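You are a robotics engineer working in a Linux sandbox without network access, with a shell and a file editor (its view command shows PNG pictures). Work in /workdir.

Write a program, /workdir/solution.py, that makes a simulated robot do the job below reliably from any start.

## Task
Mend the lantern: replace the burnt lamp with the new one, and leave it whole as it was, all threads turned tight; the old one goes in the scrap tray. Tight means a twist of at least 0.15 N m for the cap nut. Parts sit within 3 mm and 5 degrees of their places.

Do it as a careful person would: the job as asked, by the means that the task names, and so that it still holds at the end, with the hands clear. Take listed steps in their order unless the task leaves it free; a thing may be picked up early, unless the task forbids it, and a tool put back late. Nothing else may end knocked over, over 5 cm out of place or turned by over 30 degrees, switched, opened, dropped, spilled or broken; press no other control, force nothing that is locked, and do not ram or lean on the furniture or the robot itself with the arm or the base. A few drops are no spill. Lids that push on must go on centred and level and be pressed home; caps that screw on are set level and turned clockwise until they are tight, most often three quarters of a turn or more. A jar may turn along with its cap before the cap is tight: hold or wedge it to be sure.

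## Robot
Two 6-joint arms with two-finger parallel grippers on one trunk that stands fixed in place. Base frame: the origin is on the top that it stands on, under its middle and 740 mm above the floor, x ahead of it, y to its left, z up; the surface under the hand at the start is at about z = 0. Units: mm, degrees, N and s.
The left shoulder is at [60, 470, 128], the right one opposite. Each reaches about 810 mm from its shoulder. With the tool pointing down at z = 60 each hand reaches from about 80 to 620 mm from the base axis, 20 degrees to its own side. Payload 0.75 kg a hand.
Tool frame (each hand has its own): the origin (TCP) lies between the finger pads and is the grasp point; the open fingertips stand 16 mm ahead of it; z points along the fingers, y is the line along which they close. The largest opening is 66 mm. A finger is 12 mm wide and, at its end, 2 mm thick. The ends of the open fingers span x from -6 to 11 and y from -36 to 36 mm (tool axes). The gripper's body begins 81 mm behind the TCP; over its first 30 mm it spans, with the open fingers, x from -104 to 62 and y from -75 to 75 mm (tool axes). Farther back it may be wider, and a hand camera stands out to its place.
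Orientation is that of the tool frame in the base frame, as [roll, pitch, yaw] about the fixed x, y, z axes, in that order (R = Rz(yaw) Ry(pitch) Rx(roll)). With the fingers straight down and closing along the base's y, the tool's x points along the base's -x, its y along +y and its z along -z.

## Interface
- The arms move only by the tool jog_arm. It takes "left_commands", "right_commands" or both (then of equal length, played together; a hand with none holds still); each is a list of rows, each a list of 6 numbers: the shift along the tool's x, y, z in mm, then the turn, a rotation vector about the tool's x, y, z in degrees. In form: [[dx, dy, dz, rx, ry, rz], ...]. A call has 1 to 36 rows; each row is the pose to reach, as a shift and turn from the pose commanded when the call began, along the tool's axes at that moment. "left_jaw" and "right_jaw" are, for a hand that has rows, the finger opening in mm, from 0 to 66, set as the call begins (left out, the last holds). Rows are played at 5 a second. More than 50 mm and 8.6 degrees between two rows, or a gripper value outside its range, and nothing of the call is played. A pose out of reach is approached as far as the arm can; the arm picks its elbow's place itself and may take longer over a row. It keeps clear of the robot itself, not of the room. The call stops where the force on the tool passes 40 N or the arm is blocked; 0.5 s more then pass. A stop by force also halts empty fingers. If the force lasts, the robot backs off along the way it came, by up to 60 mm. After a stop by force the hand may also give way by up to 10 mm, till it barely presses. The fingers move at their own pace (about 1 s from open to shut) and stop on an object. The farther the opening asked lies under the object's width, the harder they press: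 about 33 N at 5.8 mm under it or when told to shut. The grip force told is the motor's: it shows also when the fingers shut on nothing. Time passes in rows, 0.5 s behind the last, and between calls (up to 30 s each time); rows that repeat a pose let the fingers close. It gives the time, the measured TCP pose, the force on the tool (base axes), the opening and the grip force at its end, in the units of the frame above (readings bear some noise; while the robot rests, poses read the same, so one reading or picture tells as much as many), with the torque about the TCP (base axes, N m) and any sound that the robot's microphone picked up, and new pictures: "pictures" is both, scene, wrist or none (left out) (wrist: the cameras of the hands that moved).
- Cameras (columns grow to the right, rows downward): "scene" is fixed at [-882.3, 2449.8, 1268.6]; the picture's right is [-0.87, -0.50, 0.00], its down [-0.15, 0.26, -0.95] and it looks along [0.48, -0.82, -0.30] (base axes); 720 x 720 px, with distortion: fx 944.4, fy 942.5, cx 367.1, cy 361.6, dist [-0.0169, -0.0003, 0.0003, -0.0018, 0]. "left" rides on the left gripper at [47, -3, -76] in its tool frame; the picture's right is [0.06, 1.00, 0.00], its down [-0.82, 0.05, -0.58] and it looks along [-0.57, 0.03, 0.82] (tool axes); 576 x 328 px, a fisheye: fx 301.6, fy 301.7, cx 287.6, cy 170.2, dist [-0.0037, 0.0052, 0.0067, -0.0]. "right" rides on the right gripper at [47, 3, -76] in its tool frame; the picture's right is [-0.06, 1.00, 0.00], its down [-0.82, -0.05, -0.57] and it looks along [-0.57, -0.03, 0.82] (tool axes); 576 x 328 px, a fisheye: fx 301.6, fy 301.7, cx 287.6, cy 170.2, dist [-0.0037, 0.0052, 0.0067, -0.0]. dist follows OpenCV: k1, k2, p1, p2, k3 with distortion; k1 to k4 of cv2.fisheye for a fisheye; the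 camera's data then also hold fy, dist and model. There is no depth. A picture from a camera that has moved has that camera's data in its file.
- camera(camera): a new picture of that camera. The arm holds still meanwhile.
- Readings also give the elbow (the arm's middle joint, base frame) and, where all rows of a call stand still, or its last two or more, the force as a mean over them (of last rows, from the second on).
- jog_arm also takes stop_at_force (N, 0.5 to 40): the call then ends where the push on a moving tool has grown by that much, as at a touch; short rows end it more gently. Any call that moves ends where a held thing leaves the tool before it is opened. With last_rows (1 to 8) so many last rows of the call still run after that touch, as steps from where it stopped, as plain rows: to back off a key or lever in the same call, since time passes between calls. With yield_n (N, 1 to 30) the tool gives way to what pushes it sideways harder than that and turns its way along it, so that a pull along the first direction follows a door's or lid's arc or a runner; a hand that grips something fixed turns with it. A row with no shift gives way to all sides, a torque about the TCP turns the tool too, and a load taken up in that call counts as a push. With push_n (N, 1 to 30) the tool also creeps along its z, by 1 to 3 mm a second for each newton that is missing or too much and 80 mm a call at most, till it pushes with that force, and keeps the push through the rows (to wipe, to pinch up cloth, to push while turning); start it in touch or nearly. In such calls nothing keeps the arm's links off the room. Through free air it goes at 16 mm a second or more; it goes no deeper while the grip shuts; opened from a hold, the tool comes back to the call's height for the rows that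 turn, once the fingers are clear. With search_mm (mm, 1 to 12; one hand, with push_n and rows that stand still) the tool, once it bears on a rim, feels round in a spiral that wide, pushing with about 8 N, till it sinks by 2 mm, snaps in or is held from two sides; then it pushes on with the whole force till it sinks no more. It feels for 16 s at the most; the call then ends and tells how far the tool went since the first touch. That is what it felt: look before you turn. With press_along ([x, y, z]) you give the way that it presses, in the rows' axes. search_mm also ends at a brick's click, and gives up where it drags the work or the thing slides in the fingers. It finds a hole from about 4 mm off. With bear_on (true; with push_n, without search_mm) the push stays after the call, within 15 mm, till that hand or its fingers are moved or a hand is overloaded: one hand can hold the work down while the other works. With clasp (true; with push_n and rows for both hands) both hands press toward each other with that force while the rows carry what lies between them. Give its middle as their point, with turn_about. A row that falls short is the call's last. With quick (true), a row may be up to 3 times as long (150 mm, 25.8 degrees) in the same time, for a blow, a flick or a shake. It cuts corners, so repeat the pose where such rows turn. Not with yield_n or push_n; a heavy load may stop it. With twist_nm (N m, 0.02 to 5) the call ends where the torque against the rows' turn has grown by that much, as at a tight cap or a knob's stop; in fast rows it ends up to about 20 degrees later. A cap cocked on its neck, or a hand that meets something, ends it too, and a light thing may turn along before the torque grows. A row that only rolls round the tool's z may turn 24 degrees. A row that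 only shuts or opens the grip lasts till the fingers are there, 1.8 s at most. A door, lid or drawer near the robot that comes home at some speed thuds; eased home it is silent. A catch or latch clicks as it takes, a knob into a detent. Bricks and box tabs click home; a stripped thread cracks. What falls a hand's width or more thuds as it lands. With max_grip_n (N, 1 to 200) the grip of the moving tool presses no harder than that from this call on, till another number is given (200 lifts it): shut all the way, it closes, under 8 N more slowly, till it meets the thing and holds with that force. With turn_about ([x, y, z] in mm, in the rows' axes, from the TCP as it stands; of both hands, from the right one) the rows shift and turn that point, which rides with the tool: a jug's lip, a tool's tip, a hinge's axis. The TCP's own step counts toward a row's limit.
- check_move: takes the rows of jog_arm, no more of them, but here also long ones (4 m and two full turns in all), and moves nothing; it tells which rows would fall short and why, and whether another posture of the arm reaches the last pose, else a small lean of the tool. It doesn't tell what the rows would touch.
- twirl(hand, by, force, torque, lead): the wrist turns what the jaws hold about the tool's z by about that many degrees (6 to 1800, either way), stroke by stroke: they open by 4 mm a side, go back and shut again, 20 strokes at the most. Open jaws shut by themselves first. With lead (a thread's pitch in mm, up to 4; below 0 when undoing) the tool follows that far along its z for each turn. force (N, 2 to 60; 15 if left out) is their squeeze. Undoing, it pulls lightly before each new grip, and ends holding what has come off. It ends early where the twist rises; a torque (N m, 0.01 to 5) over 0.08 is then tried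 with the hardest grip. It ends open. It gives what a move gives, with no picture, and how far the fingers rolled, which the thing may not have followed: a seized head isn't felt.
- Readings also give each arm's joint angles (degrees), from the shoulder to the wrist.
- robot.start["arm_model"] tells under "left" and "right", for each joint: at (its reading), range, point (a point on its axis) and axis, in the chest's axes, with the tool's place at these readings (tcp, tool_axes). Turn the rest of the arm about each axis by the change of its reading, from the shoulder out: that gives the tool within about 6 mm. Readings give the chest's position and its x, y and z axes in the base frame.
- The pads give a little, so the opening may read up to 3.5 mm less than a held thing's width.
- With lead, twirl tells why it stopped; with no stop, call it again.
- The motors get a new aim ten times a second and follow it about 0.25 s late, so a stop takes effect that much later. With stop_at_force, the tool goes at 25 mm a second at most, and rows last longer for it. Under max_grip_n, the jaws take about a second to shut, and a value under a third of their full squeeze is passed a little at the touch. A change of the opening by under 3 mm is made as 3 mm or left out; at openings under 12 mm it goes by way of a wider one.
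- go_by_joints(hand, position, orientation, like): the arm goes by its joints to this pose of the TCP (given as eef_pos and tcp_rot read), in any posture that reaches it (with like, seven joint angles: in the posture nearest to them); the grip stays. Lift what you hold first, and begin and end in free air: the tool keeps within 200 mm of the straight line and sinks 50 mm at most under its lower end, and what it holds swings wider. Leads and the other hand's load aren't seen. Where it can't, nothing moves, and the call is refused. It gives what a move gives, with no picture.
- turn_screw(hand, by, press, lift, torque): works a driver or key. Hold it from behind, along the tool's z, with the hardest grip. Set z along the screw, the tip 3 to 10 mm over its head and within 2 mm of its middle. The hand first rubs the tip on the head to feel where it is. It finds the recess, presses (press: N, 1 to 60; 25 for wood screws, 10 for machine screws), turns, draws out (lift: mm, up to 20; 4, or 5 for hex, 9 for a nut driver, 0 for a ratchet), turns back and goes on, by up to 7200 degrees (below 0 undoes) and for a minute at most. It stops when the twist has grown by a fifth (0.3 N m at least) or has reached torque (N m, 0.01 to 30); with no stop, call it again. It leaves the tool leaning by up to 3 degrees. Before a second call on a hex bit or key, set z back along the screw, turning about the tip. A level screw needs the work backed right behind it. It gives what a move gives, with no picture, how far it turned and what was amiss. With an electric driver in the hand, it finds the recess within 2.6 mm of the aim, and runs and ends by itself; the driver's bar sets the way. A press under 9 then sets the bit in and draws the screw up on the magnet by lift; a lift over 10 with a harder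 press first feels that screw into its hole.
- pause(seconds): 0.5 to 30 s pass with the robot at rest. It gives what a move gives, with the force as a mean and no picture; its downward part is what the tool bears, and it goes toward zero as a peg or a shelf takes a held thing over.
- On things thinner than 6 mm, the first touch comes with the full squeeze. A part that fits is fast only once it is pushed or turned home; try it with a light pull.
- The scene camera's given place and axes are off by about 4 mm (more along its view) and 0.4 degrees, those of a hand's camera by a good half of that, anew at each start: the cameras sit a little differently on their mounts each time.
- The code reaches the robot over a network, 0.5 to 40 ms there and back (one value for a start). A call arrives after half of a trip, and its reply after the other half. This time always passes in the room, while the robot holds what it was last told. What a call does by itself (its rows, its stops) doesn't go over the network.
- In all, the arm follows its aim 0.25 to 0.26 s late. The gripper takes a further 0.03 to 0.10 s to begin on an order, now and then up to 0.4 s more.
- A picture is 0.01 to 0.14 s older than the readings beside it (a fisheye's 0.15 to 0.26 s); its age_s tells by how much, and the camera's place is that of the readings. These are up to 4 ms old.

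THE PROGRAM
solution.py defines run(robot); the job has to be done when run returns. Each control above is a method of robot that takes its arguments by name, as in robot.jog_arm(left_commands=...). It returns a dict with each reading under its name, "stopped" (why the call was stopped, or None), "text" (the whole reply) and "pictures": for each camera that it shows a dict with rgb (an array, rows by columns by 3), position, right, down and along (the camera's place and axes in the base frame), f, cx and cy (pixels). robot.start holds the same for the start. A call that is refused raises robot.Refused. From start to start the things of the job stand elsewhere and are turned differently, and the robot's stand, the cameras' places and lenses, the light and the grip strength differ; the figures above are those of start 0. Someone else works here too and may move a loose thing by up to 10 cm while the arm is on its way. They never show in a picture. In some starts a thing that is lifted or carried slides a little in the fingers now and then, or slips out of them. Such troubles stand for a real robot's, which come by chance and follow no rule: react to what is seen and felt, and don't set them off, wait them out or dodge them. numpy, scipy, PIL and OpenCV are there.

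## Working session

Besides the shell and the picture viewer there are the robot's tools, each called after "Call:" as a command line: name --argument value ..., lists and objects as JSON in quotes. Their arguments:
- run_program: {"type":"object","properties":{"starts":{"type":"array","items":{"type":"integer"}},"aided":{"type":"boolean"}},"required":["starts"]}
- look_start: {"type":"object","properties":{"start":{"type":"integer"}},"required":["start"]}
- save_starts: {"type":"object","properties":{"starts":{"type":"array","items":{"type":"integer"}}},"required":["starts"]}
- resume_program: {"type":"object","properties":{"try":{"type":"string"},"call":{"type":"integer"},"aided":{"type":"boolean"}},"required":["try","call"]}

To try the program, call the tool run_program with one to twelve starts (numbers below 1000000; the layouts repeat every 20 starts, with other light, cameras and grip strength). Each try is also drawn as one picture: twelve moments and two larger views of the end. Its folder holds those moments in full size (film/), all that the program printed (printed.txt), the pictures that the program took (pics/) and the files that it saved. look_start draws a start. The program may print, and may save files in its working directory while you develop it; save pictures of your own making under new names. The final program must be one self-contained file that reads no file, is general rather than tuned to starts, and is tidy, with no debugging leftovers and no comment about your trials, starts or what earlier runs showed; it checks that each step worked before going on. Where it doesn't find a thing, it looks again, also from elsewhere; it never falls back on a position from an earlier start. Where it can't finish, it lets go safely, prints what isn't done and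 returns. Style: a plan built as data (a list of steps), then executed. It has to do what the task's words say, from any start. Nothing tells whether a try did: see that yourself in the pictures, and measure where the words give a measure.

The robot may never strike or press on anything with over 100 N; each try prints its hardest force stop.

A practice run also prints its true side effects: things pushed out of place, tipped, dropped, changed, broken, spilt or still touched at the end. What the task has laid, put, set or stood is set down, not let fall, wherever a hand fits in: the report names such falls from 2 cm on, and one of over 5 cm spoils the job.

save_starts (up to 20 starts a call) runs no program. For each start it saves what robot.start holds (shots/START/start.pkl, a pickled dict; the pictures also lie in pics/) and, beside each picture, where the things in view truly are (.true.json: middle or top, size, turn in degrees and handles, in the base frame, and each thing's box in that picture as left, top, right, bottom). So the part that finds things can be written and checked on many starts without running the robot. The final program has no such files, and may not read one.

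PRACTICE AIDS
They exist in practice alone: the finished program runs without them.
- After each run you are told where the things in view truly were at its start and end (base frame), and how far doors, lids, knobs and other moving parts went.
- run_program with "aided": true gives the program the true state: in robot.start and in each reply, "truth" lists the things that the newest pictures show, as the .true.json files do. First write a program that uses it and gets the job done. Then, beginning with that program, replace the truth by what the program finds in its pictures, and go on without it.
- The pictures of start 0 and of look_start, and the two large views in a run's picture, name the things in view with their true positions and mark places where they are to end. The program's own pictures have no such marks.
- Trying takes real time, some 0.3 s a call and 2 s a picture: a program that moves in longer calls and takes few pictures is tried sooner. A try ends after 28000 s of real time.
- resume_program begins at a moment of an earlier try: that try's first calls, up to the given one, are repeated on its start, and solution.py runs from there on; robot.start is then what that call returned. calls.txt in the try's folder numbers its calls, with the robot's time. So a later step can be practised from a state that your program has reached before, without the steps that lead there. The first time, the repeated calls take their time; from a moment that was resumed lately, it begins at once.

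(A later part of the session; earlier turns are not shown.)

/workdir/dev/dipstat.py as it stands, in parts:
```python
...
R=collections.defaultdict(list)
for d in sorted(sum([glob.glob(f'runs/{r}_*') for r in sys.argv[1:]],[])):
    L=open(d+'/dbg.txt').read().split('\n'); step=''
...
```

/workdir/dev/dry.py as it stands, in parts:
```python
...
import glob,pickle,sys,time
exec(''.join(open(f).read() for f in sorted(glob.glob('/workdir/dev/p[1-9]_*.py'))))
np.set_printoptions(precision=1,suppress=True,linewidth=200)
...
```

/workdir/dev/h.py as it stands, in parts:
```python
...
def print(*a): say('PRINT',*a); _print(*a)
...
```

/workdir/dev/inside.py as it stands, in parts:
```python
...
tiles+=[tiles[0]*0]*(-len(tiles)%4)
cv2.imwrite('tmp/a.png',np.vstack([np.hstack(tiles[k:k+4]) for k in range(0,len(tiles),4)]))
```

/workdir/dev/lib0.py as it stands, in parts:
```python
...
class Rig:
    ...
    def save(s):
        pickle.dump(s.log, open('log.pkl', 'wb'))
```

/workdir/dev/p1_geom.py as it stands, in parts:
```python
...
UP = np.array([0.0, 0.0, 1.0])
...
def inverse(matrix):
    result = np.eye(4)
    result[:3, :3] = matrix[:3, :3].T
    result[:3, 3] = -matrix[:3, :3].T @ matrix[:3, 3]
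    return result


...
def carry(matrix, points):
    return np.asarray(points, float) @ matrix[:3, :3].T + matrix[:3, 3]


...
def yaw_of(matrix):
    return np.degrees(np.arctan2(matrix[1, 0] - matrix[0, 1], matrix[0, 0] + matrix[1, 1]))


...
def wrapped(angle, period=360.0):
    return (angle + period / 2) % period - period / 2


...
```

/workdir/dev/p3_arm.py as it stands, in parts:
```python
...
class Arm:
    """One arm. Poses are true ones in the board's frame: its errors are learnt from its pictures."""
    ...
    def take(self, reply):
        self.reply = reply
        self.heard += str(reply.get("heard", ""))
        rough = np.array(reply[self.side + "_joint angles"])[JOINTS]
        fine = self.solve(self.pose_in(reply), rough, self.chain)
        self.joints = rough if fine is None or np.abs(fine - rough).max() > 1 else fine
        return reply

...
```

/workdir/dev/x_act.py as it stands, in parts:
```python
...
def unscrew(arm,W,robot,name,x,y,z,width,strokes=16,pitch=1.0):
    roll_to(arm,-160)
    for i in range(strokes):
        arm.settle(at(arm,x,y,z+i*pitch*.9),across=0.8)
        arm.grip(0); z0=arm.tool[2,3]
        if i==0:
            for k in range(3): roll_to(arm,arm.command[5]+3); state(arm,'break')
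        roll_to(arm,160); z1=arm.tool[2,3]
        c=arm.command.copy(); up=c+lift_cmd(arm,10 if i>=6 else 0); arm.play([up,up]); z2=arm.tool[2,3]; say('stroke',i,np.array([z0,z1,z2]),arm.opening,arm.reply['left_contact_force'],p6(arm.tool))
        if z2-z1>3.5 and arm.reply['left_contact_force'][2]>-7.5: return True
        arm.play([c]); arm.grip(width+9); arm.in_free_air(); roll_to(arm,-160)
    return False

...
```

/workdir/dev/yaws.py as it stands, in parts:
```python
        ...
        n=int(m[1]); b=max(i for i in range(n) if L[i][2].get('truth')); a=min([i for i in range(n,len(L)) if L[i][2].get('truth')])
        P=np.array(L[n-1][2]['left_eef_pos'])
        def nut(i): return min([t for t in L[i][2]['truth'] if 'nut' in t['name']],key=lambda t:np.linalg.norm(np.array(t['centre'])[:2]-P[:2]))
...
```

Call:
run_program --starts '[100,105,5115,6116,7117,12122,37,107]' --aided true

```text
start 100: the program ran to its end; ended at 1888 s after 1429 calls; force stops 0; side effects: none; picture: runs/033_start100/film.png
truly, at the start (base frame, mm): louvre ring middle [290.0, 110.0, 65.0], turned -90.0 degrees; louvre ring middle [290.0, 110.0, 93.0], turned -90.0 degrees; lantern hood middle [290.0, 110.0, 126.0], turned -90.0 degrees; new lamp middle [235.0, -15.0, 51.0], turned -90.0 degrees; cap nut middle [290.0, 158.0, 126.0], turned -90.0 degrees; cap nut middle [290.0, 62.0, 126.0], turned -90.0 degrees; scrap tray top [148.0, -47.0, 13.0], turned 82.0 degrees; lantern base middle [290.0, 110.0, 70.0], turned -90.0 degrees; lantern repair board middle [350.0, 110.0, 13.0], turned -90.0 degrees; lantern leaflet middle [624.0, 51.0, 133.0], turned -89.0 degrees; scrap tray middle [146.0, -47.0, 23.0], turned 82.0 degrees
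truly, at the end (base frame, mm): lens tube middle [289.0, 111.0, 76.0], turned -105.0 degrees; louvre ring middle [289.0, 111.0, 65.0], turned -90.0 degrees; louvre ring middle [289.0, 110.0, 93.0], turned -90.0 degrees; lantern hood middle [399.0, 449.0, 39.0], turned -30.0 degrees; new lamp middle [235.0, -15.0, 51.0], turned -90.0 degrees; cap nut middle [235.0, 250.0, 25.0], turned -163.0 degrees; cap nut middle [235.0, 302.0, 25.0], turned -173.0 degrees; burnt lamp middle [290.0, 111.0, 65.0], turned -90.0 degrees; scrap tray top [146.0, -47.0, 13.0], turned 83.0 degrees; lantern base middle [290.0, 111.0, 70.0], turned -90.0 degrees; lantern repair board middle [350.0, 110.0, 13.0], turned -90.0 degrees; scrap tray middle [145.0, -47.0, 22.0], turned 83.0 degrees; lantern leaflet middle [624.0, 51.0, 133.0], turned -89.0 degrees
put the tube back: the tube has been moved
done

start 105: the program ran to its end; ended at 2028 s after 1524 calls; force stops 0; side effects: none; picture: runs/033_start105/film.png
truly, at the start (base frame, mm): louvre ring middle [290.0, 60.0, 65.0], turned -90.0 degrees; louvre ring middle [290.0, 60.0, 93.0], turned -90.0 degrees; lantern hood middle [290.0, 60.0, 126.0], turned -90.0 degrees; new lamp middle [235.0, -65.0, 51.0], turned -90.0 degrees; cap nut middle [290.0, 108.0, 126.0], turned -90.0 degrees; cap nut middle [290.0, 12.0, 126.0], turned -90.0 degrees; scrap tray top [265.0, -200.0, 18.0], turned -90.0 degrees; lantern base middle [290.0, 60.0, 70.0], turned -90.0 degrees; scrap tray middle [265.0, -200.0, 28.0], turned -90.0 degrees; lantern repair board middle [350.0, 60.0, 13.0], turned -90.0 degrees; lantern leaflet middle [620.0, 60.0, 133.0], turned -90.0 degrees
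truly, at the end (base frame, mm): lens tube middle [289.0, 62.0, 76.0], turned -82.0 degrees; louvre ring middle [289.0, 61.0, 65.0], turned -90.0 degrees; louvre ring middle [289.0, 61.0, 93.0], turned -90.0 degrees; lantern hood middle [397.0, 402.0, 39.0], turned -150.0 degrees; new lamp middle [235.0, -65.0, 51.0], turned -90.0 degrees; cap nut middle [234.0, 201.0, 25.0], turned -138.0 degrees; cap nut middle [234.0, 254.0, 25.0], turned -132.0 degrees; burnt lamp middle [289.0, 61.0, 65.0], turned -90.0 degrees; scrap tray top [265.0, -200.0, 18.0], turned -90.0 degrees; lantern base middle [289.0, 61.0, 70.0], turned -90.0 degrees; lantern repair board middle [350.0, 60.0, 13.0], turned -90.0 degrees; scrap tray middle [265.0, -200.0, 28.0], turned -90.0 degrees; lantern leaflet middle [620.0, 60.0, 133.0], turned -90.0 degrees
put the tube back: the tube has been moved
done

start 5115: the program ran to its end; ended at 1633 s after 1231 calls; force stops 0; side effects: none; picture: runs/033_start5115/film.png
truly, at the start (base frame, mm): louvre ring middle [290.0, 110.0, 65.0], turned -90.0 degrees; louvre ring middle [290.0, 110.0, 93.0], turned -90.0 degrees; lantern hood middle [290.0, 110.0, 126.0], turned -90.0 degrees; new lamp middle [235.0, -15.0, 51.0], turned -90.0 degrees; cap nut middle [290.0, 158.0, 126.0], turned -90.0 degrees; cap nut middle [290.0, 62.0, 126.0], turned -90.0 degrees; scrap tray top [265.0, -150.0, 18.0], turned -90.0 degrees; scrap tray middle [265.0, -150.0, 28.0], turned -90.0 degrees; lantern base middle [290.0, 110.0, 70.0], turned -90.0 degrees; lantern repair board middle [350.0, 110.0, 13.0], turned -90.0 degrees; lantern leaflet middle [620.0, 110.0, 133.0], turned -90.0 degrees
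truly, at the end (base frame, mm): lens tube middle [290.0, 111.0, 76.0], turned -75.0 degrees; louvre ring middle [289.0, 110.0, 65.0], turned -90.0 degrees; louvre ring middle [290.0, 111.0, 93.0], turned -90.0 degrees; lantern hood middle [400.0, 449.0, 39.0], turned -30.0 degrees; new lamp middle [235.0, -15.0, 51.0], turned -90.0 degrees; cap nut middle [235.0, 248.0, 25.0], turned -151.0 degrees; cap nut middle [236.0, 302.0, 25.0], turned -129.0 degrees; burnt lamp middle [290.0, 110.0, 65.0], turned -90.0 degrees; scrap tray top [265.0, -150.0, 18.0], turned -90.0 degrees; lantern base middle [290.0, 110.0, 70.0], turned -90.0 degrees; lantern repair board middle [350.0, 110.0, 13.0], turned -90.0 degrees; scrap tray middle [265.0, -150.0, 28.0], turned -90.0 degrees; lantern leaflet middle [620.0, 110.0, 133.0], turned -90.0 degrees
done

start 6116: the program ran to its end; ended at 2384 s after 1836 calls; force stops 0; side effects: none; picture: runs/033_start6116/film.png
truly, at the start (base frame, mm): louvre ring middle [290.0, 110.0, 65.0], turned -90.0 degrees; louvre ring middle [290.0, 110.0, 93.0], turned -90.0 degrees; lantern hood middle [290.0, 110.0, 126.0], turned -90.0 degrees; new lamp middle [235.0, -15.0, 51.0], turned -90.0 degrees; cap nut middle [290.0, 158.0, 126.0], turned -90.0 degrees; cap nut middle [290.0, 62.0, 126.0], turned -90.0 degrees; scrap tray top [265.0, -150.0, 18.0], turned -90.0 degrees; lantern base middle [290.0, 110.0, 70.0], turned -90.0 degrees; scrap tray middle [265.0, -150.0, 28.0], turned -90.0 degrees; lantern repair board middle [350.0, 110.0, 13.0], turned -90.0 degrees; lantern leaflet middle [620.0, 110.0, 133.0], turned -90.0 degrees
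truly, at the end (base frame, mm): lens tube middle [289.0, 112.0, 76.0], turned -104.0 degrees; louvre ring middle [289.0, 112.0, 65.0], turned -90.0 degrees; louvre ring middle [289.0, 112.0, 93.0], turned -90.0 degrees; lantern hood middle [400.0, 450.0, 39.0], turned -30.0 degrees; new lamp middle [234.0, -14.0, 51.0], turned -90.0 degrees; cap nut middle [236.0, 249.0, 25.0], turned -137.0 degrees; cap nut middle [234.0, 306.0, 25.0], turned -147.0 degrees; burnt lamp middle [289.0, 111.0, 65.0], turned -90.0 degrees; scrap tray top [264.0, -149.0, 18.0], turned -90.0 degrees; lantern base middle [289.0, 111.0, 70.0], turned -90.0 degrees; lantern repair board middle [349.0, 111.0, 13.0], turned -90.0 degrees; scrap tray middle [264.0, -149.0, 28.0], turned -90.0 degrees; lantern leaflet middle [620.0, 110.0, 133.0], turned -90.0 degrees
put the upper ring back: the upper ring does not go onto the tube
put the upper ring back: the left arm stopped: stopped in row 8 (left hand): the force on the tool changed by as much as was asked; the commanded pose now lies on the row's line, as far along as the tool got
put the tube back: the tube has been moved
put the upper ring back: the left arm stopped: stopped in row 14 (left hand): the held thing left the tool; the commanded pose is now the measured one
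done

start 7117: the program ran to its end; ended at 1798 s after 1348 calls; force stops 0; side effects: none; picture: runs/033_start7117/film.png
truly, at the start (base frame, mm): louvre ring middle [290.0, 110.0, 65.0], turned -90.0 degrees; louvre ring middle [290.0, 110.0, 93.0], turned -90.0 degrees; lantern hood middle [290.0, 110.0, 126.0], turned -90.0 degrees; new lamp middle [235.0, -15.0, 51.0], turned -90.0 degrees; cap nut middle [290.0, 158.0, 126.0], turned -90.0 degrees; cap nut middle [290.0, 62.0, 126.0], turned -90.0 degrees; scrap tray top [265.0, -150.0, 18.0], turned -90.0 degrees; scrap tray middle [265.0, -150.0, 28.0], turned -90.0 degrees; lantern base middle [290.0, 110.0, 70.0], turned -90.0 degrees; lantern repair board middle [350.0, 110.0, 13.0], turned -90.0 degrees; lantern leaflet middle [620.0, 110.0, 133.0], turned -90.0 degrees
truly, at the end (base frame, mm): lens tube middle [289.0, 111.0, 76.0], turned -98.0 degrees; louvre ring middle [289.0, 111.0, 65.0], turned -90.0 degrees; louvre ring middle [289.0, 112.0, 93.0], turned -90.0 degrees; lantern hood middle [401.0, 449.0, 39.0], turned -30.0 degrees; new lamp middle [235.0, -15.0, 51.0], turned -90.0 degrees; cap nut middle [235.0, 249.0, 25.0], turned -140.0 degrees; cap nut middle [236.0, 304.0, 25.0], turned -136.0 degrees; burnt lamp middle [289.0, 111.0, 65.0], turned -90.0 degrees; scrap tray top [265.0, -150.0, 18.0], turned -90.0 degrees; lantern base middle [289.0, 111.0, 70.0], turned -90.0 degrees; lantern repair board middle [350.0, 110.0, 13.0], turned -90.0 degrees; scrap tray middle [265.0, -150.0, 28.0], turned -90.0 degrees; lantern leaflet middle [620.0, 110.0, 133.0], turned -90.0 degrees
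done

start 12122: the program ran to its end; ended at 1945 s after 1497 calls; force stops 0; side effects: none; picture: runs/033_start12122/film.png
truly, at the start (base frame, mm): louvre ring middle [290.0, 110.0, 65.0], turned -90.0 degrees; louvre ring middle [290.0, 110.0, 93.0], turned -90.0 degrees; lantern hood middle [290.0, 110.0, 126.0], turned -90.0 degrees; new lamp middle [235.0, -15.0, 51.0], turned -90.0 degrees; cap nut middle [290.0, 158.0, 126.0], turned -90.0 degrees; cap nut middle [290.0, 62.0, 126.0], turned -90.0 degrees; scrap tray top [265.0, -150.0, 18.0], turned -90.0 degrees; scrap tray middle [265.0, -150.0, 28.0], turned -90.0 degrees; lantern base middle [290.0, 110.0, 70.0], turned -90.0 degrees; lantern repair board middle [350.0, 110.0, 13.0], turned -90.0 degrees; lantern leaflet middle [622.0, 86.0, 133.0], turned -90.0 degrees
truly, at the end (base frame, mm): lens tube middle [289.0, 113.0, 76.0], turned -90.0 degrees; louvre ring middle [289.0, 112.0, 65.0], turned -90.0 degrees; louvre ring middle [289.0, 112.0, 93.0], turned -90.0 degrees; lantern hood middle [400.0, 451.0, 39.0], turned -150.0 degrees; new lamp middle [235.0, -14.0, 51.0], turned -90.0 degrees; cap nut middle [235.0, 250.0, 25.0], turned -107.0 degrees; cap nut middle [233.0, 305.0, 25.0], turned -125.0 degrees; burnt lamp middle [289.0, 111.0, 65.0], turned -90.0 degrees; scrap tray top [264.0, -149.0, 18.0], turned -90.0 degrees; lantern base middle [289.0, 111.0, 70.0], turned -90.0 degrees; lantern repair board middle [350.0, 111.0, 13.0], turned -90.0 degrees; scrap tray middle [264.0, -149.0, 28.0], turned -90.0 degrees; lantern leaflet middle [622.0, 86.0, 133.0], turned -90.0 degrees
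done

start 37: the program ran to its end; ended at 2116 s after 1585 calls; force stops 1, the hardest at 40 N; side effects: none; picture: runs/033_start37/film.png
truly, at the start (base frame, mm): louvre ring middle [290.0, 110.0, 65.0], turned -90.0 degrees; louvre ring middle [290.0, 110.0, 93.0], turned -90.0 degrees; lantern hood middle [290.0, 110.0, 126.0], turned -90.0 degrees; new lamp middle [235.0, -15.0, 51.0], turned -90.0 degrees; cap nut middle [290.0, 158.0, 126.0], turned -90.0 degrees; cap nut middle [290.0, 62.0, 126.0], turned -90.0 degrees; scrap tray top [265.0, -150.0, 18.0], turned -90.0 degrees; lantern base middle [290.0, 110.0, 70.0], turned -90.0 degrees; scrap tray middle [265.0, -150.0, 28.0], turned -90.0 degrees; lantern repair board middle [350.0, 110.0, 13.0], turned -90.0 degrees; lantern leaflet middle [620.0, 110.0, 133.0], turned -90.0 degrees
truly, at the end (base frame, mm): lens tube middle [289.0, 111.0, 76.0], turned -76.0 degrees; louvre ring middle [289.0, 111.0, 65.0], turned -90.0 degrees; louvre ring middle [289.0, 111.0, 93.0], turned -90.0 degrees; lantern hood middle [400.0, 450.0, 39.0], turned -151.0 degrees; new lamp middle [235.0, -15.0, 51.0], turned -90.0 degrees; cap nut middle [235.0, 249.0, 25.0], turned -120.0 degrees; cap nut middle [236.0, 303.0, 25.0], turned -132.0 degrees; burnt lamp middle [289.0, 111.0, 65.0], turned -90.0 degrees; scrap tray top [265.0, -150.0, 18.0], turned -90.0 degrees; lantern base middle [289.0, 111.0, 70.0], turned -90.0 degrees; lantern repair board middle [350.0, 110.0, 13.0], turned -90.0 degrees; scrap tray middle [265.0, -150.0, 28.0], turned -90.0 degrees; lantern leaflet middle [620.0, 110.0, 133.0], turned -90.0 degrees
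put the upper ring back: the left arm stopped: stopped in row 9 (left hand): the force on the tool changed by as much as was asked; the commanded pose now lies on the row's line, as far along as the tool got
put the upper ring back: the left arm stopped: stopped in row 6 (left hand): the held thing left the tool; the commanded pose is now the measured one
put the upper ring back: the left arm stopped: stopped in row 9 (left hand): the force on the tool changed by as much as was asked; the commanded pose now lies on the row's line, as far along as the tool got
take the tube out: the left arm stopped: stopped in row 12 (left hand): the force on the tool passed its limit at 40 N (the readings are from after the stop); the commanded pose is now the measured one
done

start 107: the program ran to its end; ended at 1955 s after 1480 calls; force stops 0; side effects: none; picture: runs/033_start107/film.png
truly, at the start (base frame, mm): louvre ring middle [290.0, 60.0, 65.0], turned -90.0 degrees; louvre ring middle [290.0, 60.0, 93.0], turned -90.0 degrees; lantern hood middle [290.0, 60.0, 126.0], turned -90.0 degrees; new lamp middle [235.0, -65.0, 51.0], turned -90.0 degrees; cap nut middle [290.0, 108.0, 126.0], turned -90.0 degrees; cap nut middle [290.0, 12.0, 126.0], turned -90.0 degrees; scrap tray top [265.0, -200.0, 18.0], turned -90.0 degrees; lantern base middle [290.0, 60.0, 70.0], turned -90.0 degrees; scrap tray middle [265.0, -200.0, 28.0], turned -90.0 degrees; lantern repair board middle [350.0, 60.0, 13.0], turned -90.0 degrees; lantern leaflet middle [620.0, 60.0, 133.0], turned -90.0 degrees
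truly, at the end (base frame, mm): lens tube middle [289.0, 62.0, 76.0], turned -92.0 degrees; louvre ring middle [289.0, 61.0, 65.0], turned -90.0 degrees; louvre ring middle [289.0, 61.0, 93.0], turned -90.0 degrees; lantern hood middle [400.0, 401.0, 39.0], turned -150.0 degrees; new lamp middle [235.0, -65.0, 51.0], turned -90.0 degrees; cap nut middle [235.0, 200.0, 25.0], turned -115.0 degrees; cap nut middle [236.0, 255.0, 25.0], turned -119.0 degrees; burnt lamp middle [289.0, 61.0, 65.0], turned -90.0 degrees; scrap tray top [265.0, -200.0, 18.0], turned -90.0 degrees; lantern base middle [289.0, 61.0, 70.0], turned -90.0 degrees; lantern repair board middle [350.0, 60.0, 13.0], turned -90.0 degrees; scrap tray middle [265.0, -200.0, 28.0], turned -90.0 degrees; lantern leaflet middle [620.0, 60.0, 133.0], turned -90.0 degrees
done
```

```bash
cd /workdir && cat > dev/loopstat.py <<'E'
import glob,re,sys,numpy as np
tot={}
for d in sorted(glob.glob(f'runs/{sys.argv[1]}_*')):
    for c in open(d+'/dbg.txt').read().split('VARIANT ')[1:]:
        off=re.findall(r'OFFSETS (.*)',c)
        if not off: continue
        o=[np.array(x.split(),float) for x in re.findall(r'\[(.*?)\]',off[0])]
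        ring=c.split('put the upper ring back real')[1].split('=== STEP')[0]
        dips=[(np.array(m[1].split(),float),eval(m[2])) for m in re.finditer(r'dip_through l t \S+ \[(.*?)\] F (\[.*?\])',ring)]
        n=len(dips)-1; tot.setdefault(c[0],[]).append(n)
        print(d[14:].ljust(6),'V'+c[0],'tube top',o[2].round(1),'lower',o[1].round(1),'dips',n,'stops',ring.count('>> jog_arm stopped'))
print({k:(np.mean(v).round(1),np.mean(np.array(v)==1).round(2)) for k,v in tot.items()})
E
python3 dev/loopstat.py 033; for s in 37 6116; do grep -B4 -A6 ">> jog_arm stopped" runs/033_start$s/dbg.txt | grep -v -E "PRINT|look" | cut -c1-135; done
```

```text
100    V0 tube top [ 1.5 -0.7] lower [0.3 0.1] dips 1 stops 0
100    V1 tube top [0.8 0.6] lower [0.4 0.1] dips 1 stops 0
100    V0 tube top [ 1.  -0.9] lower [ 0.1 -0.3] dips 1 stops 0
100    V1 tube top [0.2 0.1] lower [ 0.5 -0.3] dips 4 stops 0
100    V0 tube top [ 0.1 -0.8] lower [-0.6 -0.4] dips 1 stops 0
100    V1 tube top [ 0.2 -0.4] lower [-0.2 -0.8] dips 7 stops 0
105    V0 tube top [0.2 0.3] lower [0.2 0. ] dips 2 stops 0
105    V1 tube top [0.4 0.9] lower [ 0.3 -0. ] dips 7 stops 0
105    V0 tube top [-0.4 -0.4] lower [0. 0.] dips 1 stops 0
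105    V1 tube top [0.5 0.5] lower [ 0.2 -0.1] dips 1 stops 0
105    V0 tube top [ 1.3 -0.6] lower [ 0.2 -0.1] dips 1 stops 0
105    V1 tube top [-0.1  0.2] lower [ 0.1 -0.4] dips 7 stops 0
107    V0 tube top [ 1.  -0.8] lower [ 0.2 -0.1] dips 8 stops 0
107    V1 tube top [0.8 0. ] lower [ 0.3 -0.3] dips 2 stops 0
107    V0 tube top [0.7 1.4] lower [ 0.3 -0.2] dips 4 stops 0
107    V1 tube top [0.2 0.8] lower [ 0.3 -0.4] dips 7 stops 0
107    V0 tube top [ 1.1 -0.5] lower [0.2 0.1] dips 1 stops 0
107    V1 tube top [0.2 0.7] lower [ 0.3 -0.4] dips 2 stops 0
12122  V0 tube top [0.3 1.3] lower [ 0.6 -0.1] dips 1 stops 0
12122  V1 tube top [0.1 0.7] lower [-0.1 -0.4] dips 8 stops 0
12122  V0 tube top [-0. -0.] lower [-0.3 -0.6] dips 1 stops 0
12122  V1 tube top [0.2 0.6] lower [-0.4 -0.1] dips 7 stops 0
12122  V0 tube top [ 1.  -0.2] lower [-0.1 -0.2] dips 1 stops 0
12122  V1 tube top [-0.1  1. ] lower [ 0.1 -0.3] dips 8 stops 0
37     V0 tube top [1.1 1. ] lower [ 0.2 -0.3] dips 1 stops 0
37     V1 tube top [-0.  1.] lower [-0.1 -0.2] dips 6 stops 1
37     V0 tube top [ 0.3 -0.8] lower [ 0.3 -0.3] dips 3 stops 1
37     V1 tube top [-0.4 -0.1] lower [-0.3 -0.6] dips 3 stops 0
37     V0 tube top [ 1. -1.] lower [ 0.4 -0.8] dips 1 stops 0
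37     V1 tube top [-0.2  0.1] lower [ 0.4 -0.7] dips 1 stops 0
5115   V0 tube top [0.  0.1] lower [-0.  -0.1] dips 1 stops 0
5115   V1 tube top [ 0.4 -0. ] lower [-0.  -0.7] dips 1 stops 0
5115   V0 tube top [-0.1 -0.9] lower [ 0.2 -0.9] dips 1 stops 0
5115   V1 tube top [-0.  -0.7] lower [-0.1 -0.2] dips 1 stops 0
5115   V0 tube top [ 0.9 -0.7] lower [ 0.4 -1. ] dips 1 stops 0
5115   V1 tube top [0.3 0.1] lower [-0.2 -0.6] dips 1 stops 0
6116   V0 tube top [ 1.5 -0.7] lower [0.3 0.1] dips 1 stops 0
6116   V1 tube top [0.6 0.4] lower [ 0.1 -0.3] dips 2 stops 0
6116   V0 tube top [-0.1  1.1] lower [ 0.1 -0.2] dips 1 stops 0
6116   V1 tube top [-0.  1.] lower [ 0.2 -0.5] dips 27 stops 1
6116   V0 tube top [-0.3 -0.1] lower [-0.6 -0.4] dips 5 stops 0
6116   V1 tube top [ 0.5 -0.1] lower [-0.  -0.8] dips 1 stops 1
7117   V0 tube top [ 0.1 -1. ] lower [-0.2 -0.1] dips 1 stops 0
7117   V1 tube top [0.3 0.4] lower [ 0.1 -0.8] dips 1 stops 0
7117   V0 tube top [ 1.  -0.2] lower [-0.1 -0.2] dips 1 stops 0
7117   V1 tube top [-0.   0.6] lower [ 0.  -0.3] dips 7 stops 0
7117   V0 tube top [-0.2  0.4] lower [ 0.2 -0.6] dips 2 stops 0
7117   V1 tube top [-0.1  0.2] lower [-0.2 -0.5] dips 2 stops 0
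{'0': (np.float64(1.8), np.float64(0.75)), '1': (np.float64(4.8), np.float64(0.33))}
#572    grip [  3.4   0.1   0.4  -3.6   0.3 -95.1]
#573 travel l t 825.3 [ -1.4  -0.9 138.4  -0.   -3.9 -95.2] F [-3.4, 3.8, -4.3] Tz -0.12 w 53.7 26.7 q6 -35
#581 settle 8 [ 0.4  0.3 -0.8  0.1 -0.2 -0.2]
#582 dip_through l t 837.7 [ -1.5  -2.7 133.9   0.1  -4.1 -95.3] F [-4.1, 3.5, 4.9] Tz -0.06 w 53.7 25.7 q6 -35
#583    >> jog_arm stopped in row 9 (left hand): the force on the tool changed by as much as was asked; the commanded pose now lies on 
#584 ease_to l t 841.1 [ -1.5  -3.6 126.7  -0.7  -2.8 -95.8] F [-1.8, 3.2, -2.5] Tz -0.04 w 53.7 26.2 q6 -35
#585 travel l t 845.1 [ -2.   -4.  174.1  -0.4  -3.2 -95.6] F [0.2, -0.4, -2.9] Tz -0.01 w 53.7 26.0 q6 -35
#587       upper ring 0.44 [ -1.5   1.5 138.7  -0.   -1.3   0.8] TRUE-me [-0.5 -1.1  4.8] tilt 7
--
#843    grip [  3.    0.2   1.8   0.2   0.1 -93.8]
#844 travel l t 1174.0 [ -1.1  -1.1 140.5   0.3  -0.2 -94. ] F [1.7, -1.1, -1.0] Tz 0.0 w 54.0 26.9 q6 -35
#856 settle 12 [-0.7 -0.5 -1.6 -0.2 -0.4  0.2]
#857 dip_through l t 1191.7 [ -0.3  -0.7 136.1   0.3  -0.7 -94. ] F [-4.5, 7.0, 4.2] Tz -0.08 w 54.0 26.4 q6 -35
#858    >> jog_arm stopped in row 9 (left hand): the force on the tool changed by as much as was asked; the commanded pose now lies on 
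#859 ease_to l t 1195.1 [ -0.7  -2.  128.7  -0.5   0.8 -94.6] F [-1.8, 1.8, -2.3] Tz -0.06 w 53.7 26.5 q6 -36
#860 travel l t 1198.9 [ -1.3  -2.9 178.8  -0.3   0.4 -94.4] F [-3.3, 4.6, -4.2] Tz -0.01 w 53.7 26.4 q6 -35
#862       upper ring 0.27 [ -0.8   0.5 142.8   0.6   2.6   0.3] TRUE-me [-0.3 -0.3  4.7] tilt 6
#1176    grip [  3.6   0.1  -0.3  -2.9   0.1 -90.4]
#1177 travel l t 1565.7 [ -1.7  -1.1 138.6   0.3  -3.3 -90.4] F [-0.1, 2.8, -3.3] Tz 0.05 w 54.1 33.7 q6 -30
#1183 settle 6 [-0.2  0.1 -0.7 -0.1 -0.4 -0.1]
#1184 dip_through l t 1575.3 [ -1.2  -2.7 133.9   0.3  -3.4 -90.6] F [-2.7, 6.4, 5.1] Tz -0.02 w 54.1 33.3 q6 -31
#1185    >> jog_arm stopped in row 8 (left hand): the force on the tool changed by as much as was asked; the commanded pose now lies on
#1186 ease_to l t 1578.6 [ -1.4  -3.7 128.6  -0.4  -2.2 -90.8] F [-2.2, 3.6, -3.9] Tz 0.03 w 54.1 32.7 q6 -31
#1187 travel l t 1582.4 [ -2.   -3.4 175.7   0.1  -3.1 -91. ] F [-3.0, 3.7, -5.6] Tz -0.02 w 54.1 32.9 q6 -31
#1189       upper ring 0.94 [ -1.8   4.3 145.3   0.6  -7.8   0.3] TRUE-me [-0.4 -1.7 -0.6] tilt 8
--
#1764       upper ring 0.90 [109.1 184.   14.    0.2   0.2   0.3] TRUE-me [ 0.8 -2.  -0.5] tilt 0
#1765 travel l t 2289.7 [108.5 182.9  71.7   0.6   0.1 -89.6] F [0.1, -0.2, 0.2] Tz -0.05 w 65.6 0.0 q6 -61
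#1766 travel l t 2292.1 [108.8 182.4  50.4   0.6   0.2 -89.4] F [-1.0, 0.5, 0.0] Tz -0.04 w 65.6 0.1 q6 -61
#1767 grip l t 2293.4 [108.5 182.7  50.6   0.7   0.1 -89.5] F [-3.1, 1.2, 0.2] Tz 0.06 w 54.1 33.2 q6 -61
#1768    >> jog_arm stopped in row 14 (left hand): the held thing left the tool; the commanded pose is now the measured one
#1769 ease_to l t 2298.0 [108.4 182.8  99.1   0.7   0.  -89.5] F [0.2, -0.5, -0.5] Tz -0.01 w 0.0 26.2 q6 -61
#1770 ease_to l t 2299.2 [108.4 182.8  99.1   0.7   0.  -89.5] F [0.6, 0.1, 1.2] Tz 0.04 w 0.0 25.8 q6 -61
#1771 grip l t 2300.5 [108.5 183.   99.1   0.6  -0.1 -89.5] F [0.0, 0.2, 0.1] Tz -0.01 w 10.9 0.1 q6 -60
#1773 travel l t 2302.2 [108.4 183.  127.4   1.   -0.2 -89.3] F [1.2, 0.2, 0.4] Tz -0.01 w 10.9 0.0 q6 -60
#1774 travel l t 2305.4 [ -0.9  21.6 164.1  -0.   -0.6 -90. ] F [-4.0, 5.0, -2.1] Tz -0.02 w 65.6 0.1 q6 -33
```

```bash
cd /workdir; cat > dev/dipplot.py <<'E'
import glob,re,sys,pickle,numpy as np
exec(''.join(open(f).read() for f in sorted(glob.glob('/workdir/dev/p[1-9]_*.py'))))
np.set_printoptions(precision=2,suppress=True,linewidth=200)
rows=[]
for d in sorted(sum([glob.glob(f'runs/{r}_*') for r in sys.argv[1:]],[])):
    L,S,H=(pickle.load(open(f'{d}/{n}.pkl','rb')) for n in ('log','states','shots')); txt=open(d+'/dbg.txt').read()
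    for m in re.finditer(r'#(\d+) dip_through',txt):
        n=int(m[1]); sh=[h for h in H if h['call']<=n][-1]
        if sh['held']!='upper ring': continue
        st=[s for s in S if s['call']<=n][-1]; a=Arm.__new__(Arm); vars(a).update(st['arms'][0]); a.heard=''
        def tool(i):
            while 'left_eef_pos' not in L[i-1][2]: i-=1
            a.take(L[i-1][2]); return a.tool
        G=sh['mount']@inverse(sh['place'])@sh['bodies']['upper ring']; fix=sh['model']@inverse(sh['mount'])@inverse(tool(sh['call']))
        P0,P1=fix@tool(n-1)@G,fix@tool(n)@G
        if P0[2,3]>109: continue
        B=sh['bodies']['base']; T=carry(sh['bodies']['tube'],70*UP)[:2]-B[:2,3]
        rows.append([*(carry(P0,11*UP)[:2]-B[:2,3]),*(carry(P1,11*UP)[:2]-B[:2,3]),*T,100.5-P1[2,3],L[n-1][2]['left_contact_force'][2],*np.degrees(P0[:2,2]),wrapped(yaw_of(P0)-yaw_of(B),180),P0[2,3]-100.5,int(d.split('start')[1]),n])
R=np.array(rows); np.save('tmp/dips.npy',R); print(len(R))
im=np.full((420,1260,3),255,np.uint8)
for k,(name,X) in enumerate((('ring before - base',R[:,:2]),('ring before - tube',R[:,:2]-R[:,4:6]),('ring after - tube',R[:,2:4]-R[:,4:6]))):
    c=np.array([210+420*k,210]); cv2.putText(im,name,(420*k+10,15),0,.5,(0,0,0))
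    for r in (1,2): cv2.circle(im,tuple(c),70*r,(200,200,200))
    cv2.drawMarker(im,tuple(c),(150,150,150),0,300)
    for x,r in zip(X,R): cv2.circle(im,tuple((c+70*x*(1,-1)).astype(int)),3,(0,160,0) if r[6]>4.5 else (0,0,255) if r[6]<2 else (255,0,0),-1)
cv2.imwrite('tmp/a.png',im)
E
python3 dev/dipplot.py 026 028 029 030 033; grep -B12 -A8 "passed its limit" runs/033_start37/dbg.txt | grep -v -E "PRINT|look" | cut -c1-135
```

```text
254
#1349       tube 0.44 [-1.9  2.9 85.8  1.3 -1.4 -0.3] TRUE-me [-0.9 -0.1 -9.3] tilt 1
#1349    grip [  1.4   0.1   1.2   0.3   0.1 -89.8]
#1351 travel l t 1826.7 [ -1.1 261.4 106.8   0.3   0.7 -89.8] F [6.4, -2.9, -0.2] Tz 0.02 w 42.3 26.7 q6 -67
#1353       tube 0.43 [ -1.4 263.1  38.8   0.3  -1.   -0.2] TRUE-me [  0.3  -1.5 -13.3] tilt 2
#1353       tube 0.10 [ -1.  268.9  38.4  -0.5  -8.6  -0.2] TRUE-me [  0.3  -2.5 -12.5] tilt 2
#1353       tube 0.11 [ -1.2 254.4  38.7  -0.9   9.7  -0.1] TRUE-me [  0.8   0.7 -12.7] tilt 2
#1353       tube 0.35 [ -1.5 262.4  35.2   0.2  -0.1  -0.2] TRUE-me [ 0.3 -1.3 -9.7] tilt 2
#1353    grip [  0.5   0.    0.9   1.7  -0.1 -89.8]
#1354    >> jog_arm stops so far: 1, the hardest at 40 N | stopped in row 12 (left hand): the force on the tool passed its limit at 40 
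#1355    >> jog_arm stops so far: 1, the hardest at 40 N
#1355 ease_to l t 1831.8 [ -0.9 259.6  88.5  -0.7   2.7 -91. ] F [-1.7, 0.9, 1.2] Tz -0.03 w 41.7 24.7 q6 -70
#1356    >> jog_arm stops so far: 1, the hardest at 40 N
#1356 travel l t 1835.6 [ -1.6 260.6 141.3  -0.5   2.6 -91.1] F [-2.3, 1.8, -2.4] Tz 0.02 w 41.7 25.3 q6 -69
#1357    >> jog_arm stops so far: 1, the hardest at 40 N
#1358       tube 0.30 [ -1.7 259.4  73.    0.8   1.1  -1.4] TRUE-me [-0.8  1.  -6.5] tilt 0
```

View /workdir/tmp/a.png

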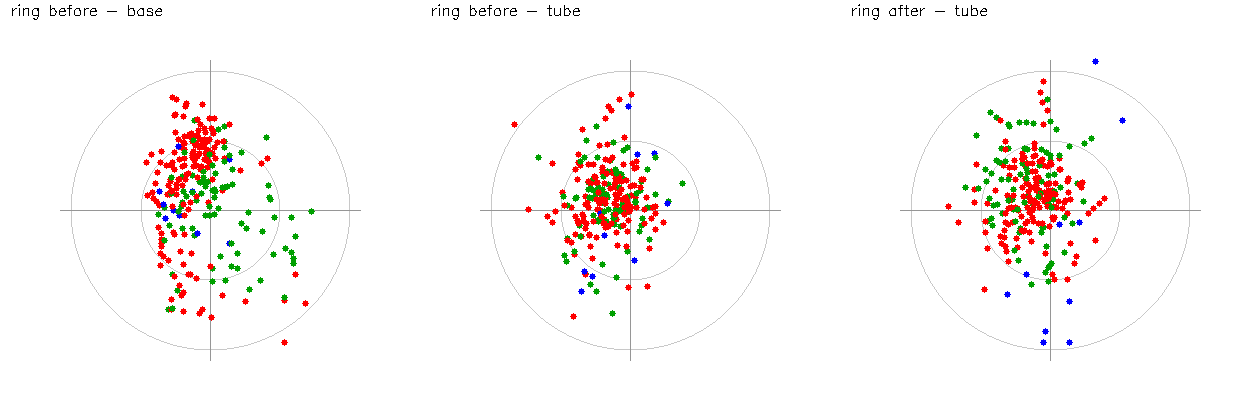

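```bash
cd /workdir && python3 - <<'E'
import numpy as np
from scipy.optimize import minimize
np.set_printoptions(precision=2,suppress=True,linewidth=200)
R=np.load('tmp/dips.npy'); y=R[:,6]>4.5
def nll(p,R=R,y=y):
    e=R[:,:2]-R[:,4:6]*p[:2]-p[2:4]
    q=1/(1+np.exp((np.hypot(e[:,0]*p[6],e[:,1])-p[4])/abs(p[5]))); q=.02+.96*q
    return -np.log(np.where(y,q,1-q)).sum()
r=minimize(nll,[.5,.5,.3,-.3,.7,.2,1]); print(r.x,r.fun,'null',-np.log(np.where(y,y.mean(),1-y.mean())).sum())
for a in (0,.5,1):
    r=minimize(lambda p:nll(np.r_[a,a,p,1]),[.3,-.3,.7,.2]); print(a,r.x,round(r.fun,1))
X=np.c_[np.ones(len(R)),R[:,[0,1,4,5,8,9,10,11]],R[:,:2]**2,abs(R[:,10])]
r=minimize(lambda w:np.logaddexp(0,-(2*y-1)*(X@w)).sum(),np.zeros(X.shape[1])); print('1 rx ry tx ty tiltx tilty yaw h rx2 ry2 |yaw|'); print(r.x,round(r.fun,1)); print(r.x/np.sqrt(np.diag(r.hess_inv)))
for s,n0,n1 in ((12122,0,2000),(105,400,700)):
    for r in R[(R[:,-2]==s)&(R[:,-1]>n0)&(R[:,-1]<n1)]: print(int(r[-1]),'ring',r[:2],'after',r[2:4],'tube',r[4:6],'depth %.1f'%r[6],'tilt',r[8:10],'yaw %.1f'%r[10])
E
```

```text
[-0.35 -0.01  1.   -0.24  1.08  0.18  0.79] 111.99138206864225 null 163.2439308261614
0 [ 0.72 -0.22  1.06  0.19] 114.6
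0.5 [ 0.49 -0.18  0.7   0.3 ] 140.8
1 [-0.25 -1.48 -0.46  3.09] 162.6
1 rx ry tx ty tiltx tilty yaw h rx2 ry2 |yaw|
[ 3.31  3.23 -1.97  0.58  0.49  2.95 -0.97 -1.44 -1.54 -2.42 -1.8   8.11] 81.2
[ 4.8   4.66 -4.04  1.08  1.26  2.1  -0.59 -0.72 -6.02 -3.3  -4.33  2.82]
360 ring [0.21 0.98] after [0.25 0.96] tube [0.34 1.21] depth 6.9 tilt [ 0.27 -0.25] yaw -0.1
536 ring [-0.5   0.82] after [0.08 1.  ] tube [0.1  0.72] depth -0.8 tilt [-0.21  0.15] yaw -0.1
543 ring [-0.59  0.34] after [-0.19  0.41] tube [0.1  0.72] depth -1.0 tilt [ 0.   -0.29] yaw -0.0
555 ring [-0.36  0.73] after [-0.12  0.83] tube [0.1  0.72] depth -0.7 tilt [-0.19 -0.01] yaw -0.0
569 ring [-0.26  1.1 ] after [-0.23  1.1 ] tube [0.1  0.72] depth -0.6 tilt [-0.34 -0.22] yaw -0.0
582 ring [-0.84  0.79] after [-0.79  0.82] tube [0.1  0.72] depth -0.8 tilt [-0.09 -0.04] yaw 0.0
596 ring [-0.5   1.37] after [-0.4   1.43] tube [0.1  0.72] depth -0.8 tilt [-0.2   0.14] yaw -0.0
607 ring [-0.71 -0.79] after [-0.84 -0.42] tube [0.1  0.72] depth -0.7 tilt [-0.09  0.08] yaw 0.1
624 ring [-0.22  1.27] after [-0.26  1.6 ] tube [0.1  0.72] depth 10.6 tilt [0.   0.14] yaw 0.0
805 ring [-0.01  0.8 ] after [0.12 1.06] tube [ 0.04 -0.09] depth 11.6 tilt [0.01 0.06] yaw -0.1
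984 ring [-0.01  0.67] after [0.   1.03] tube [0.2  0.59] depth -1.0 tilt [-0.07  0.26] yaw -0.0
997 ring [-0.39  0.63] after [-0.25  0.57] tube [0.2  0.59] depth -0.7 tilt [0.   0.12] yaw -0.0
1014 ring [-0.24  0.84] after [-0.06  0.91] tube [0.2  0.59] depth -1.0 tilt [-0.18  0.18] yaw -0.0
1019 ring [-0.08  0.9 ] after [0.01 1.03] tube [0.2  0.59] depth -0.9 tilt [ 0.1  -0.12] yaw -0.1
1036 ring [-0.25  0.97] after [-0.14  1.03] tube [0.2  0.59] depth -0.4 tilt [-0.12  0.09] yaw -0.0
1053 ring [-0.29  1.05] after [-0.17  1.24] tube [0.2  0.59] depth -0.3 tilt [-0.15  0.18] yaw -0.0
1064 ring [-0.73 -0.06] after [-0.26  0.6 ] tube [0.2  0.59] depth 5.8 tilt [0.11 0.12] yaw -0.1
1227 ring [ 0.92 -0.11] after [ 1.03 -0.04] tube [ 0.96 -0.31] depth 6.0 tilt [-0.07 -0.03] yaw -0.1
1402 ring [-0.14  1.  ] after [-0.11  1.25] tube [-0.13  1.03] depth -0.8 tilt [-0.21  0.05] yaw -0.1
1411 ring [-0.62  0.63] after [-0.39  0.57] tube [-0.13  1.03] depth -0.9 tilt [0.21 0.11] yaw 0.0
1422 ring [-0.21  1.06] after [-0.09  0.92] tube [-0.13  1.03] depth -0.8 tilt [-0.18  0.13] yaw 0.0
1427 ring [-0.21  0.97] after [-0.    1.14] tube [-0.13  1.03] depth -0.7 tilt [-0.06  0.06] yaw -0.0
1444 ring [-0.17  1.14] after [-0.08  1.26] tube [-0.13  1.03] depth -0.7 tilt [-0.06  0.13] yaw -0.0
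1458 ring [-0.33  1.52] after [-0.34  1.58] tube [-0.13  1.03] depth -0.7 tilt [0.04 0.19] yaw -0.0
1471 ring [-0.66  0.08] after [-0.19 -0.71] tube [-0.13  1.03] depth 3.2 tilt [0.1  0.06] yaw 0.0
1488 ring [-0.36  0.83] after [-0.19  0.5 ] tube [-0.13  1.03] depth 11.5 tilt [0.06 0.2 ] yaw 0.0
401 ring [-0.02  0.7 ] after [0.09 0.86] tube [0.24 0.17] depth -0.7 tilt [-0.23 -0.07] yaw -0.1
410 ring [-0.    0.05] after [0.1  0.41] tube [0.24 0.17] depth 6.8 tilt [-0.26 -0.08] yaw 0.2
623 ring [-0.25  0.78] after [0.15 0.73] tube [0.39 0.7 ] depth -0.7 tilt [-0.03  0.08] yaw -0.1
631 ring [0.04 0.44] after [0.14 0.59] tube [0.39 0.7 ] depth -0.7 tilt [ 0.03 -0.03] yaw -0.0
640 ring [0.03 0.81] after [0.09 0.65] tube [0.39 0.7 ] depth -0.7 tilt [-0.16  0.09] yaw -0.1
647 ring [0.2  0.74] after [0.25 0.88] tube [0.39 0.7 ] depth -0.9 tilt [0.19 0.1 ] yaw 0.1
664 ring [-0.02  0.84] after [-0.07  0.71] tube [0.39 0.7 ] depth -0.8 tilt [-0.01  0.13] yaw -0.1
679 ring [-0.18  1.07] after [-0.13  0.9 ] tube [0.39 0.7 ] depth -0.8 tilt [-0.09  0.11] yaw 0.0
692 ring [-0.01 -0.08] after [-0.07 -0.03] tube [0.39 0.7 ] depth 6.6 tilt [-0.04 -0.15] yaw 0.0
```

```bash
cd /workdir && cat dev/ex.py | cut -c1-220; grep -E "^#13[234][0-9] " runs/033_start37/dbg.txt | grep -E "tube|grip" | cut -c1-130
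```

```text
# offline replay of examine:  python3 dev/ex.py  (list of run, guess call, part)
import sys,time; A=sys.argv[1:]; exec(open('/workdir/dev/v.py').read().split("if __name__")[0])
class J(Job):
    def __init__(s): s.held=s.arm=None
    def match(s,arm,view,doubts,sure=(),reaches=NEAR):
        view.place=s.cam; sc,*l=fit(view,list(s.W.values()),list(doubts),{view:(s.cam,np.diag(VIEW_NOISE**2)),**{b:(b.place,d) for b,d in doubts.items()}},reaches); return sc,l
    def go_to_see(s,part,h=0):
        c=s.calls.pop(0); v,s.W=rebuild([x for x in s.S if x['call']==c][0]); s.W[part.name]=part; s.cam=v.place; s.arm=type('a',(),{'tool':np.eye(4)}); return v
for a in A:
    r,name,g,*calls=a.split(':'); j=J(); j.S=shots(r); j.calls=list(map(int,calls)); part=make_parts()[name]; t=time.time()
    if g=='seat': G=[raised(part.seat,x) for x in (0,THREAD,*(e[0] for e in part.entries))]
    else:
        v,W=rebuild([x for x in j.S if x['call']==int(g)][0]); W.pop(name,0); G=part_guesses(v,list(W.values()),part)[0]
    w=J.weigh; M=[]; j.weigh=lambda *a: M.append(w(j,*a)) or M[-1]
    print(a,len(G),j.examine(part,G) and p6(part.place),np.sort(M[:len(G)])[::-1][:4],np.array(M[len(G):]),'%.0fs'%(time.time()-t))
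#1321 grip l t 1784.6 [ -0.6  -1.6 110.4  -0.3   0.2 -90. ] F [0.2, 0.0, -0.3] Tz 0.02 w 54.0 26.9 q6 -31
#1324    grip [  2.4   0.3   0.1  -0.1  -0.6 -89.8]
#1328    grip [  2.4   0.3   0.1  -0.   -0.6 -89.8]
#1331 grip l t 1799.7 [111.3 182.6  50.9  -1.    0.5 -90.3] F [4.3, -2.6, -0.1] Tz -0.04 w 65.1 0.0 q6 -62
#1337 === STEP 43 take the tube out real 2681 cpu 83
#1340       tube 0.83 [-1.4  1.  41.   0.8 -0.3 -0.4] TRUE-me [-0.  -0.9 -0.5] tilt 0
#1346 grip l t 1817.5 [  0.   -1.  108.8   0.8  -0.6 -90.2] F [-1.1, 0.4, 0.6] Tz -0.03 w 42.6 27.2 q6 -32
#1349       tube 0.40 [-1.7  3.3 89.3  0.9 -1.4 -0.3] TRUE-me [ -0.9  -0.4 -12.8] tilt 1
#1349       tube 0.33 [-2.2  8.7 89.7  2.  -8.8 -0.4] TRUE-me [ -1.1  -1.3 -12.8] tilt 1
#1349       tube 0.06 [-2.6 -5.7 88.5  1.3  8.1 -0.1] TRUE-me [ -0.2   2.7 -11.7] tilt 1
#1349       tube 0.44 [-1.9  2.9 85.8  1.3 -1.4 -0.3] TRUE-me [-0.9 -0.1 -9.3] tilt 1
#1349    grip [  1.4   0.1   1.2   0.3   0.1 -89.8]
```

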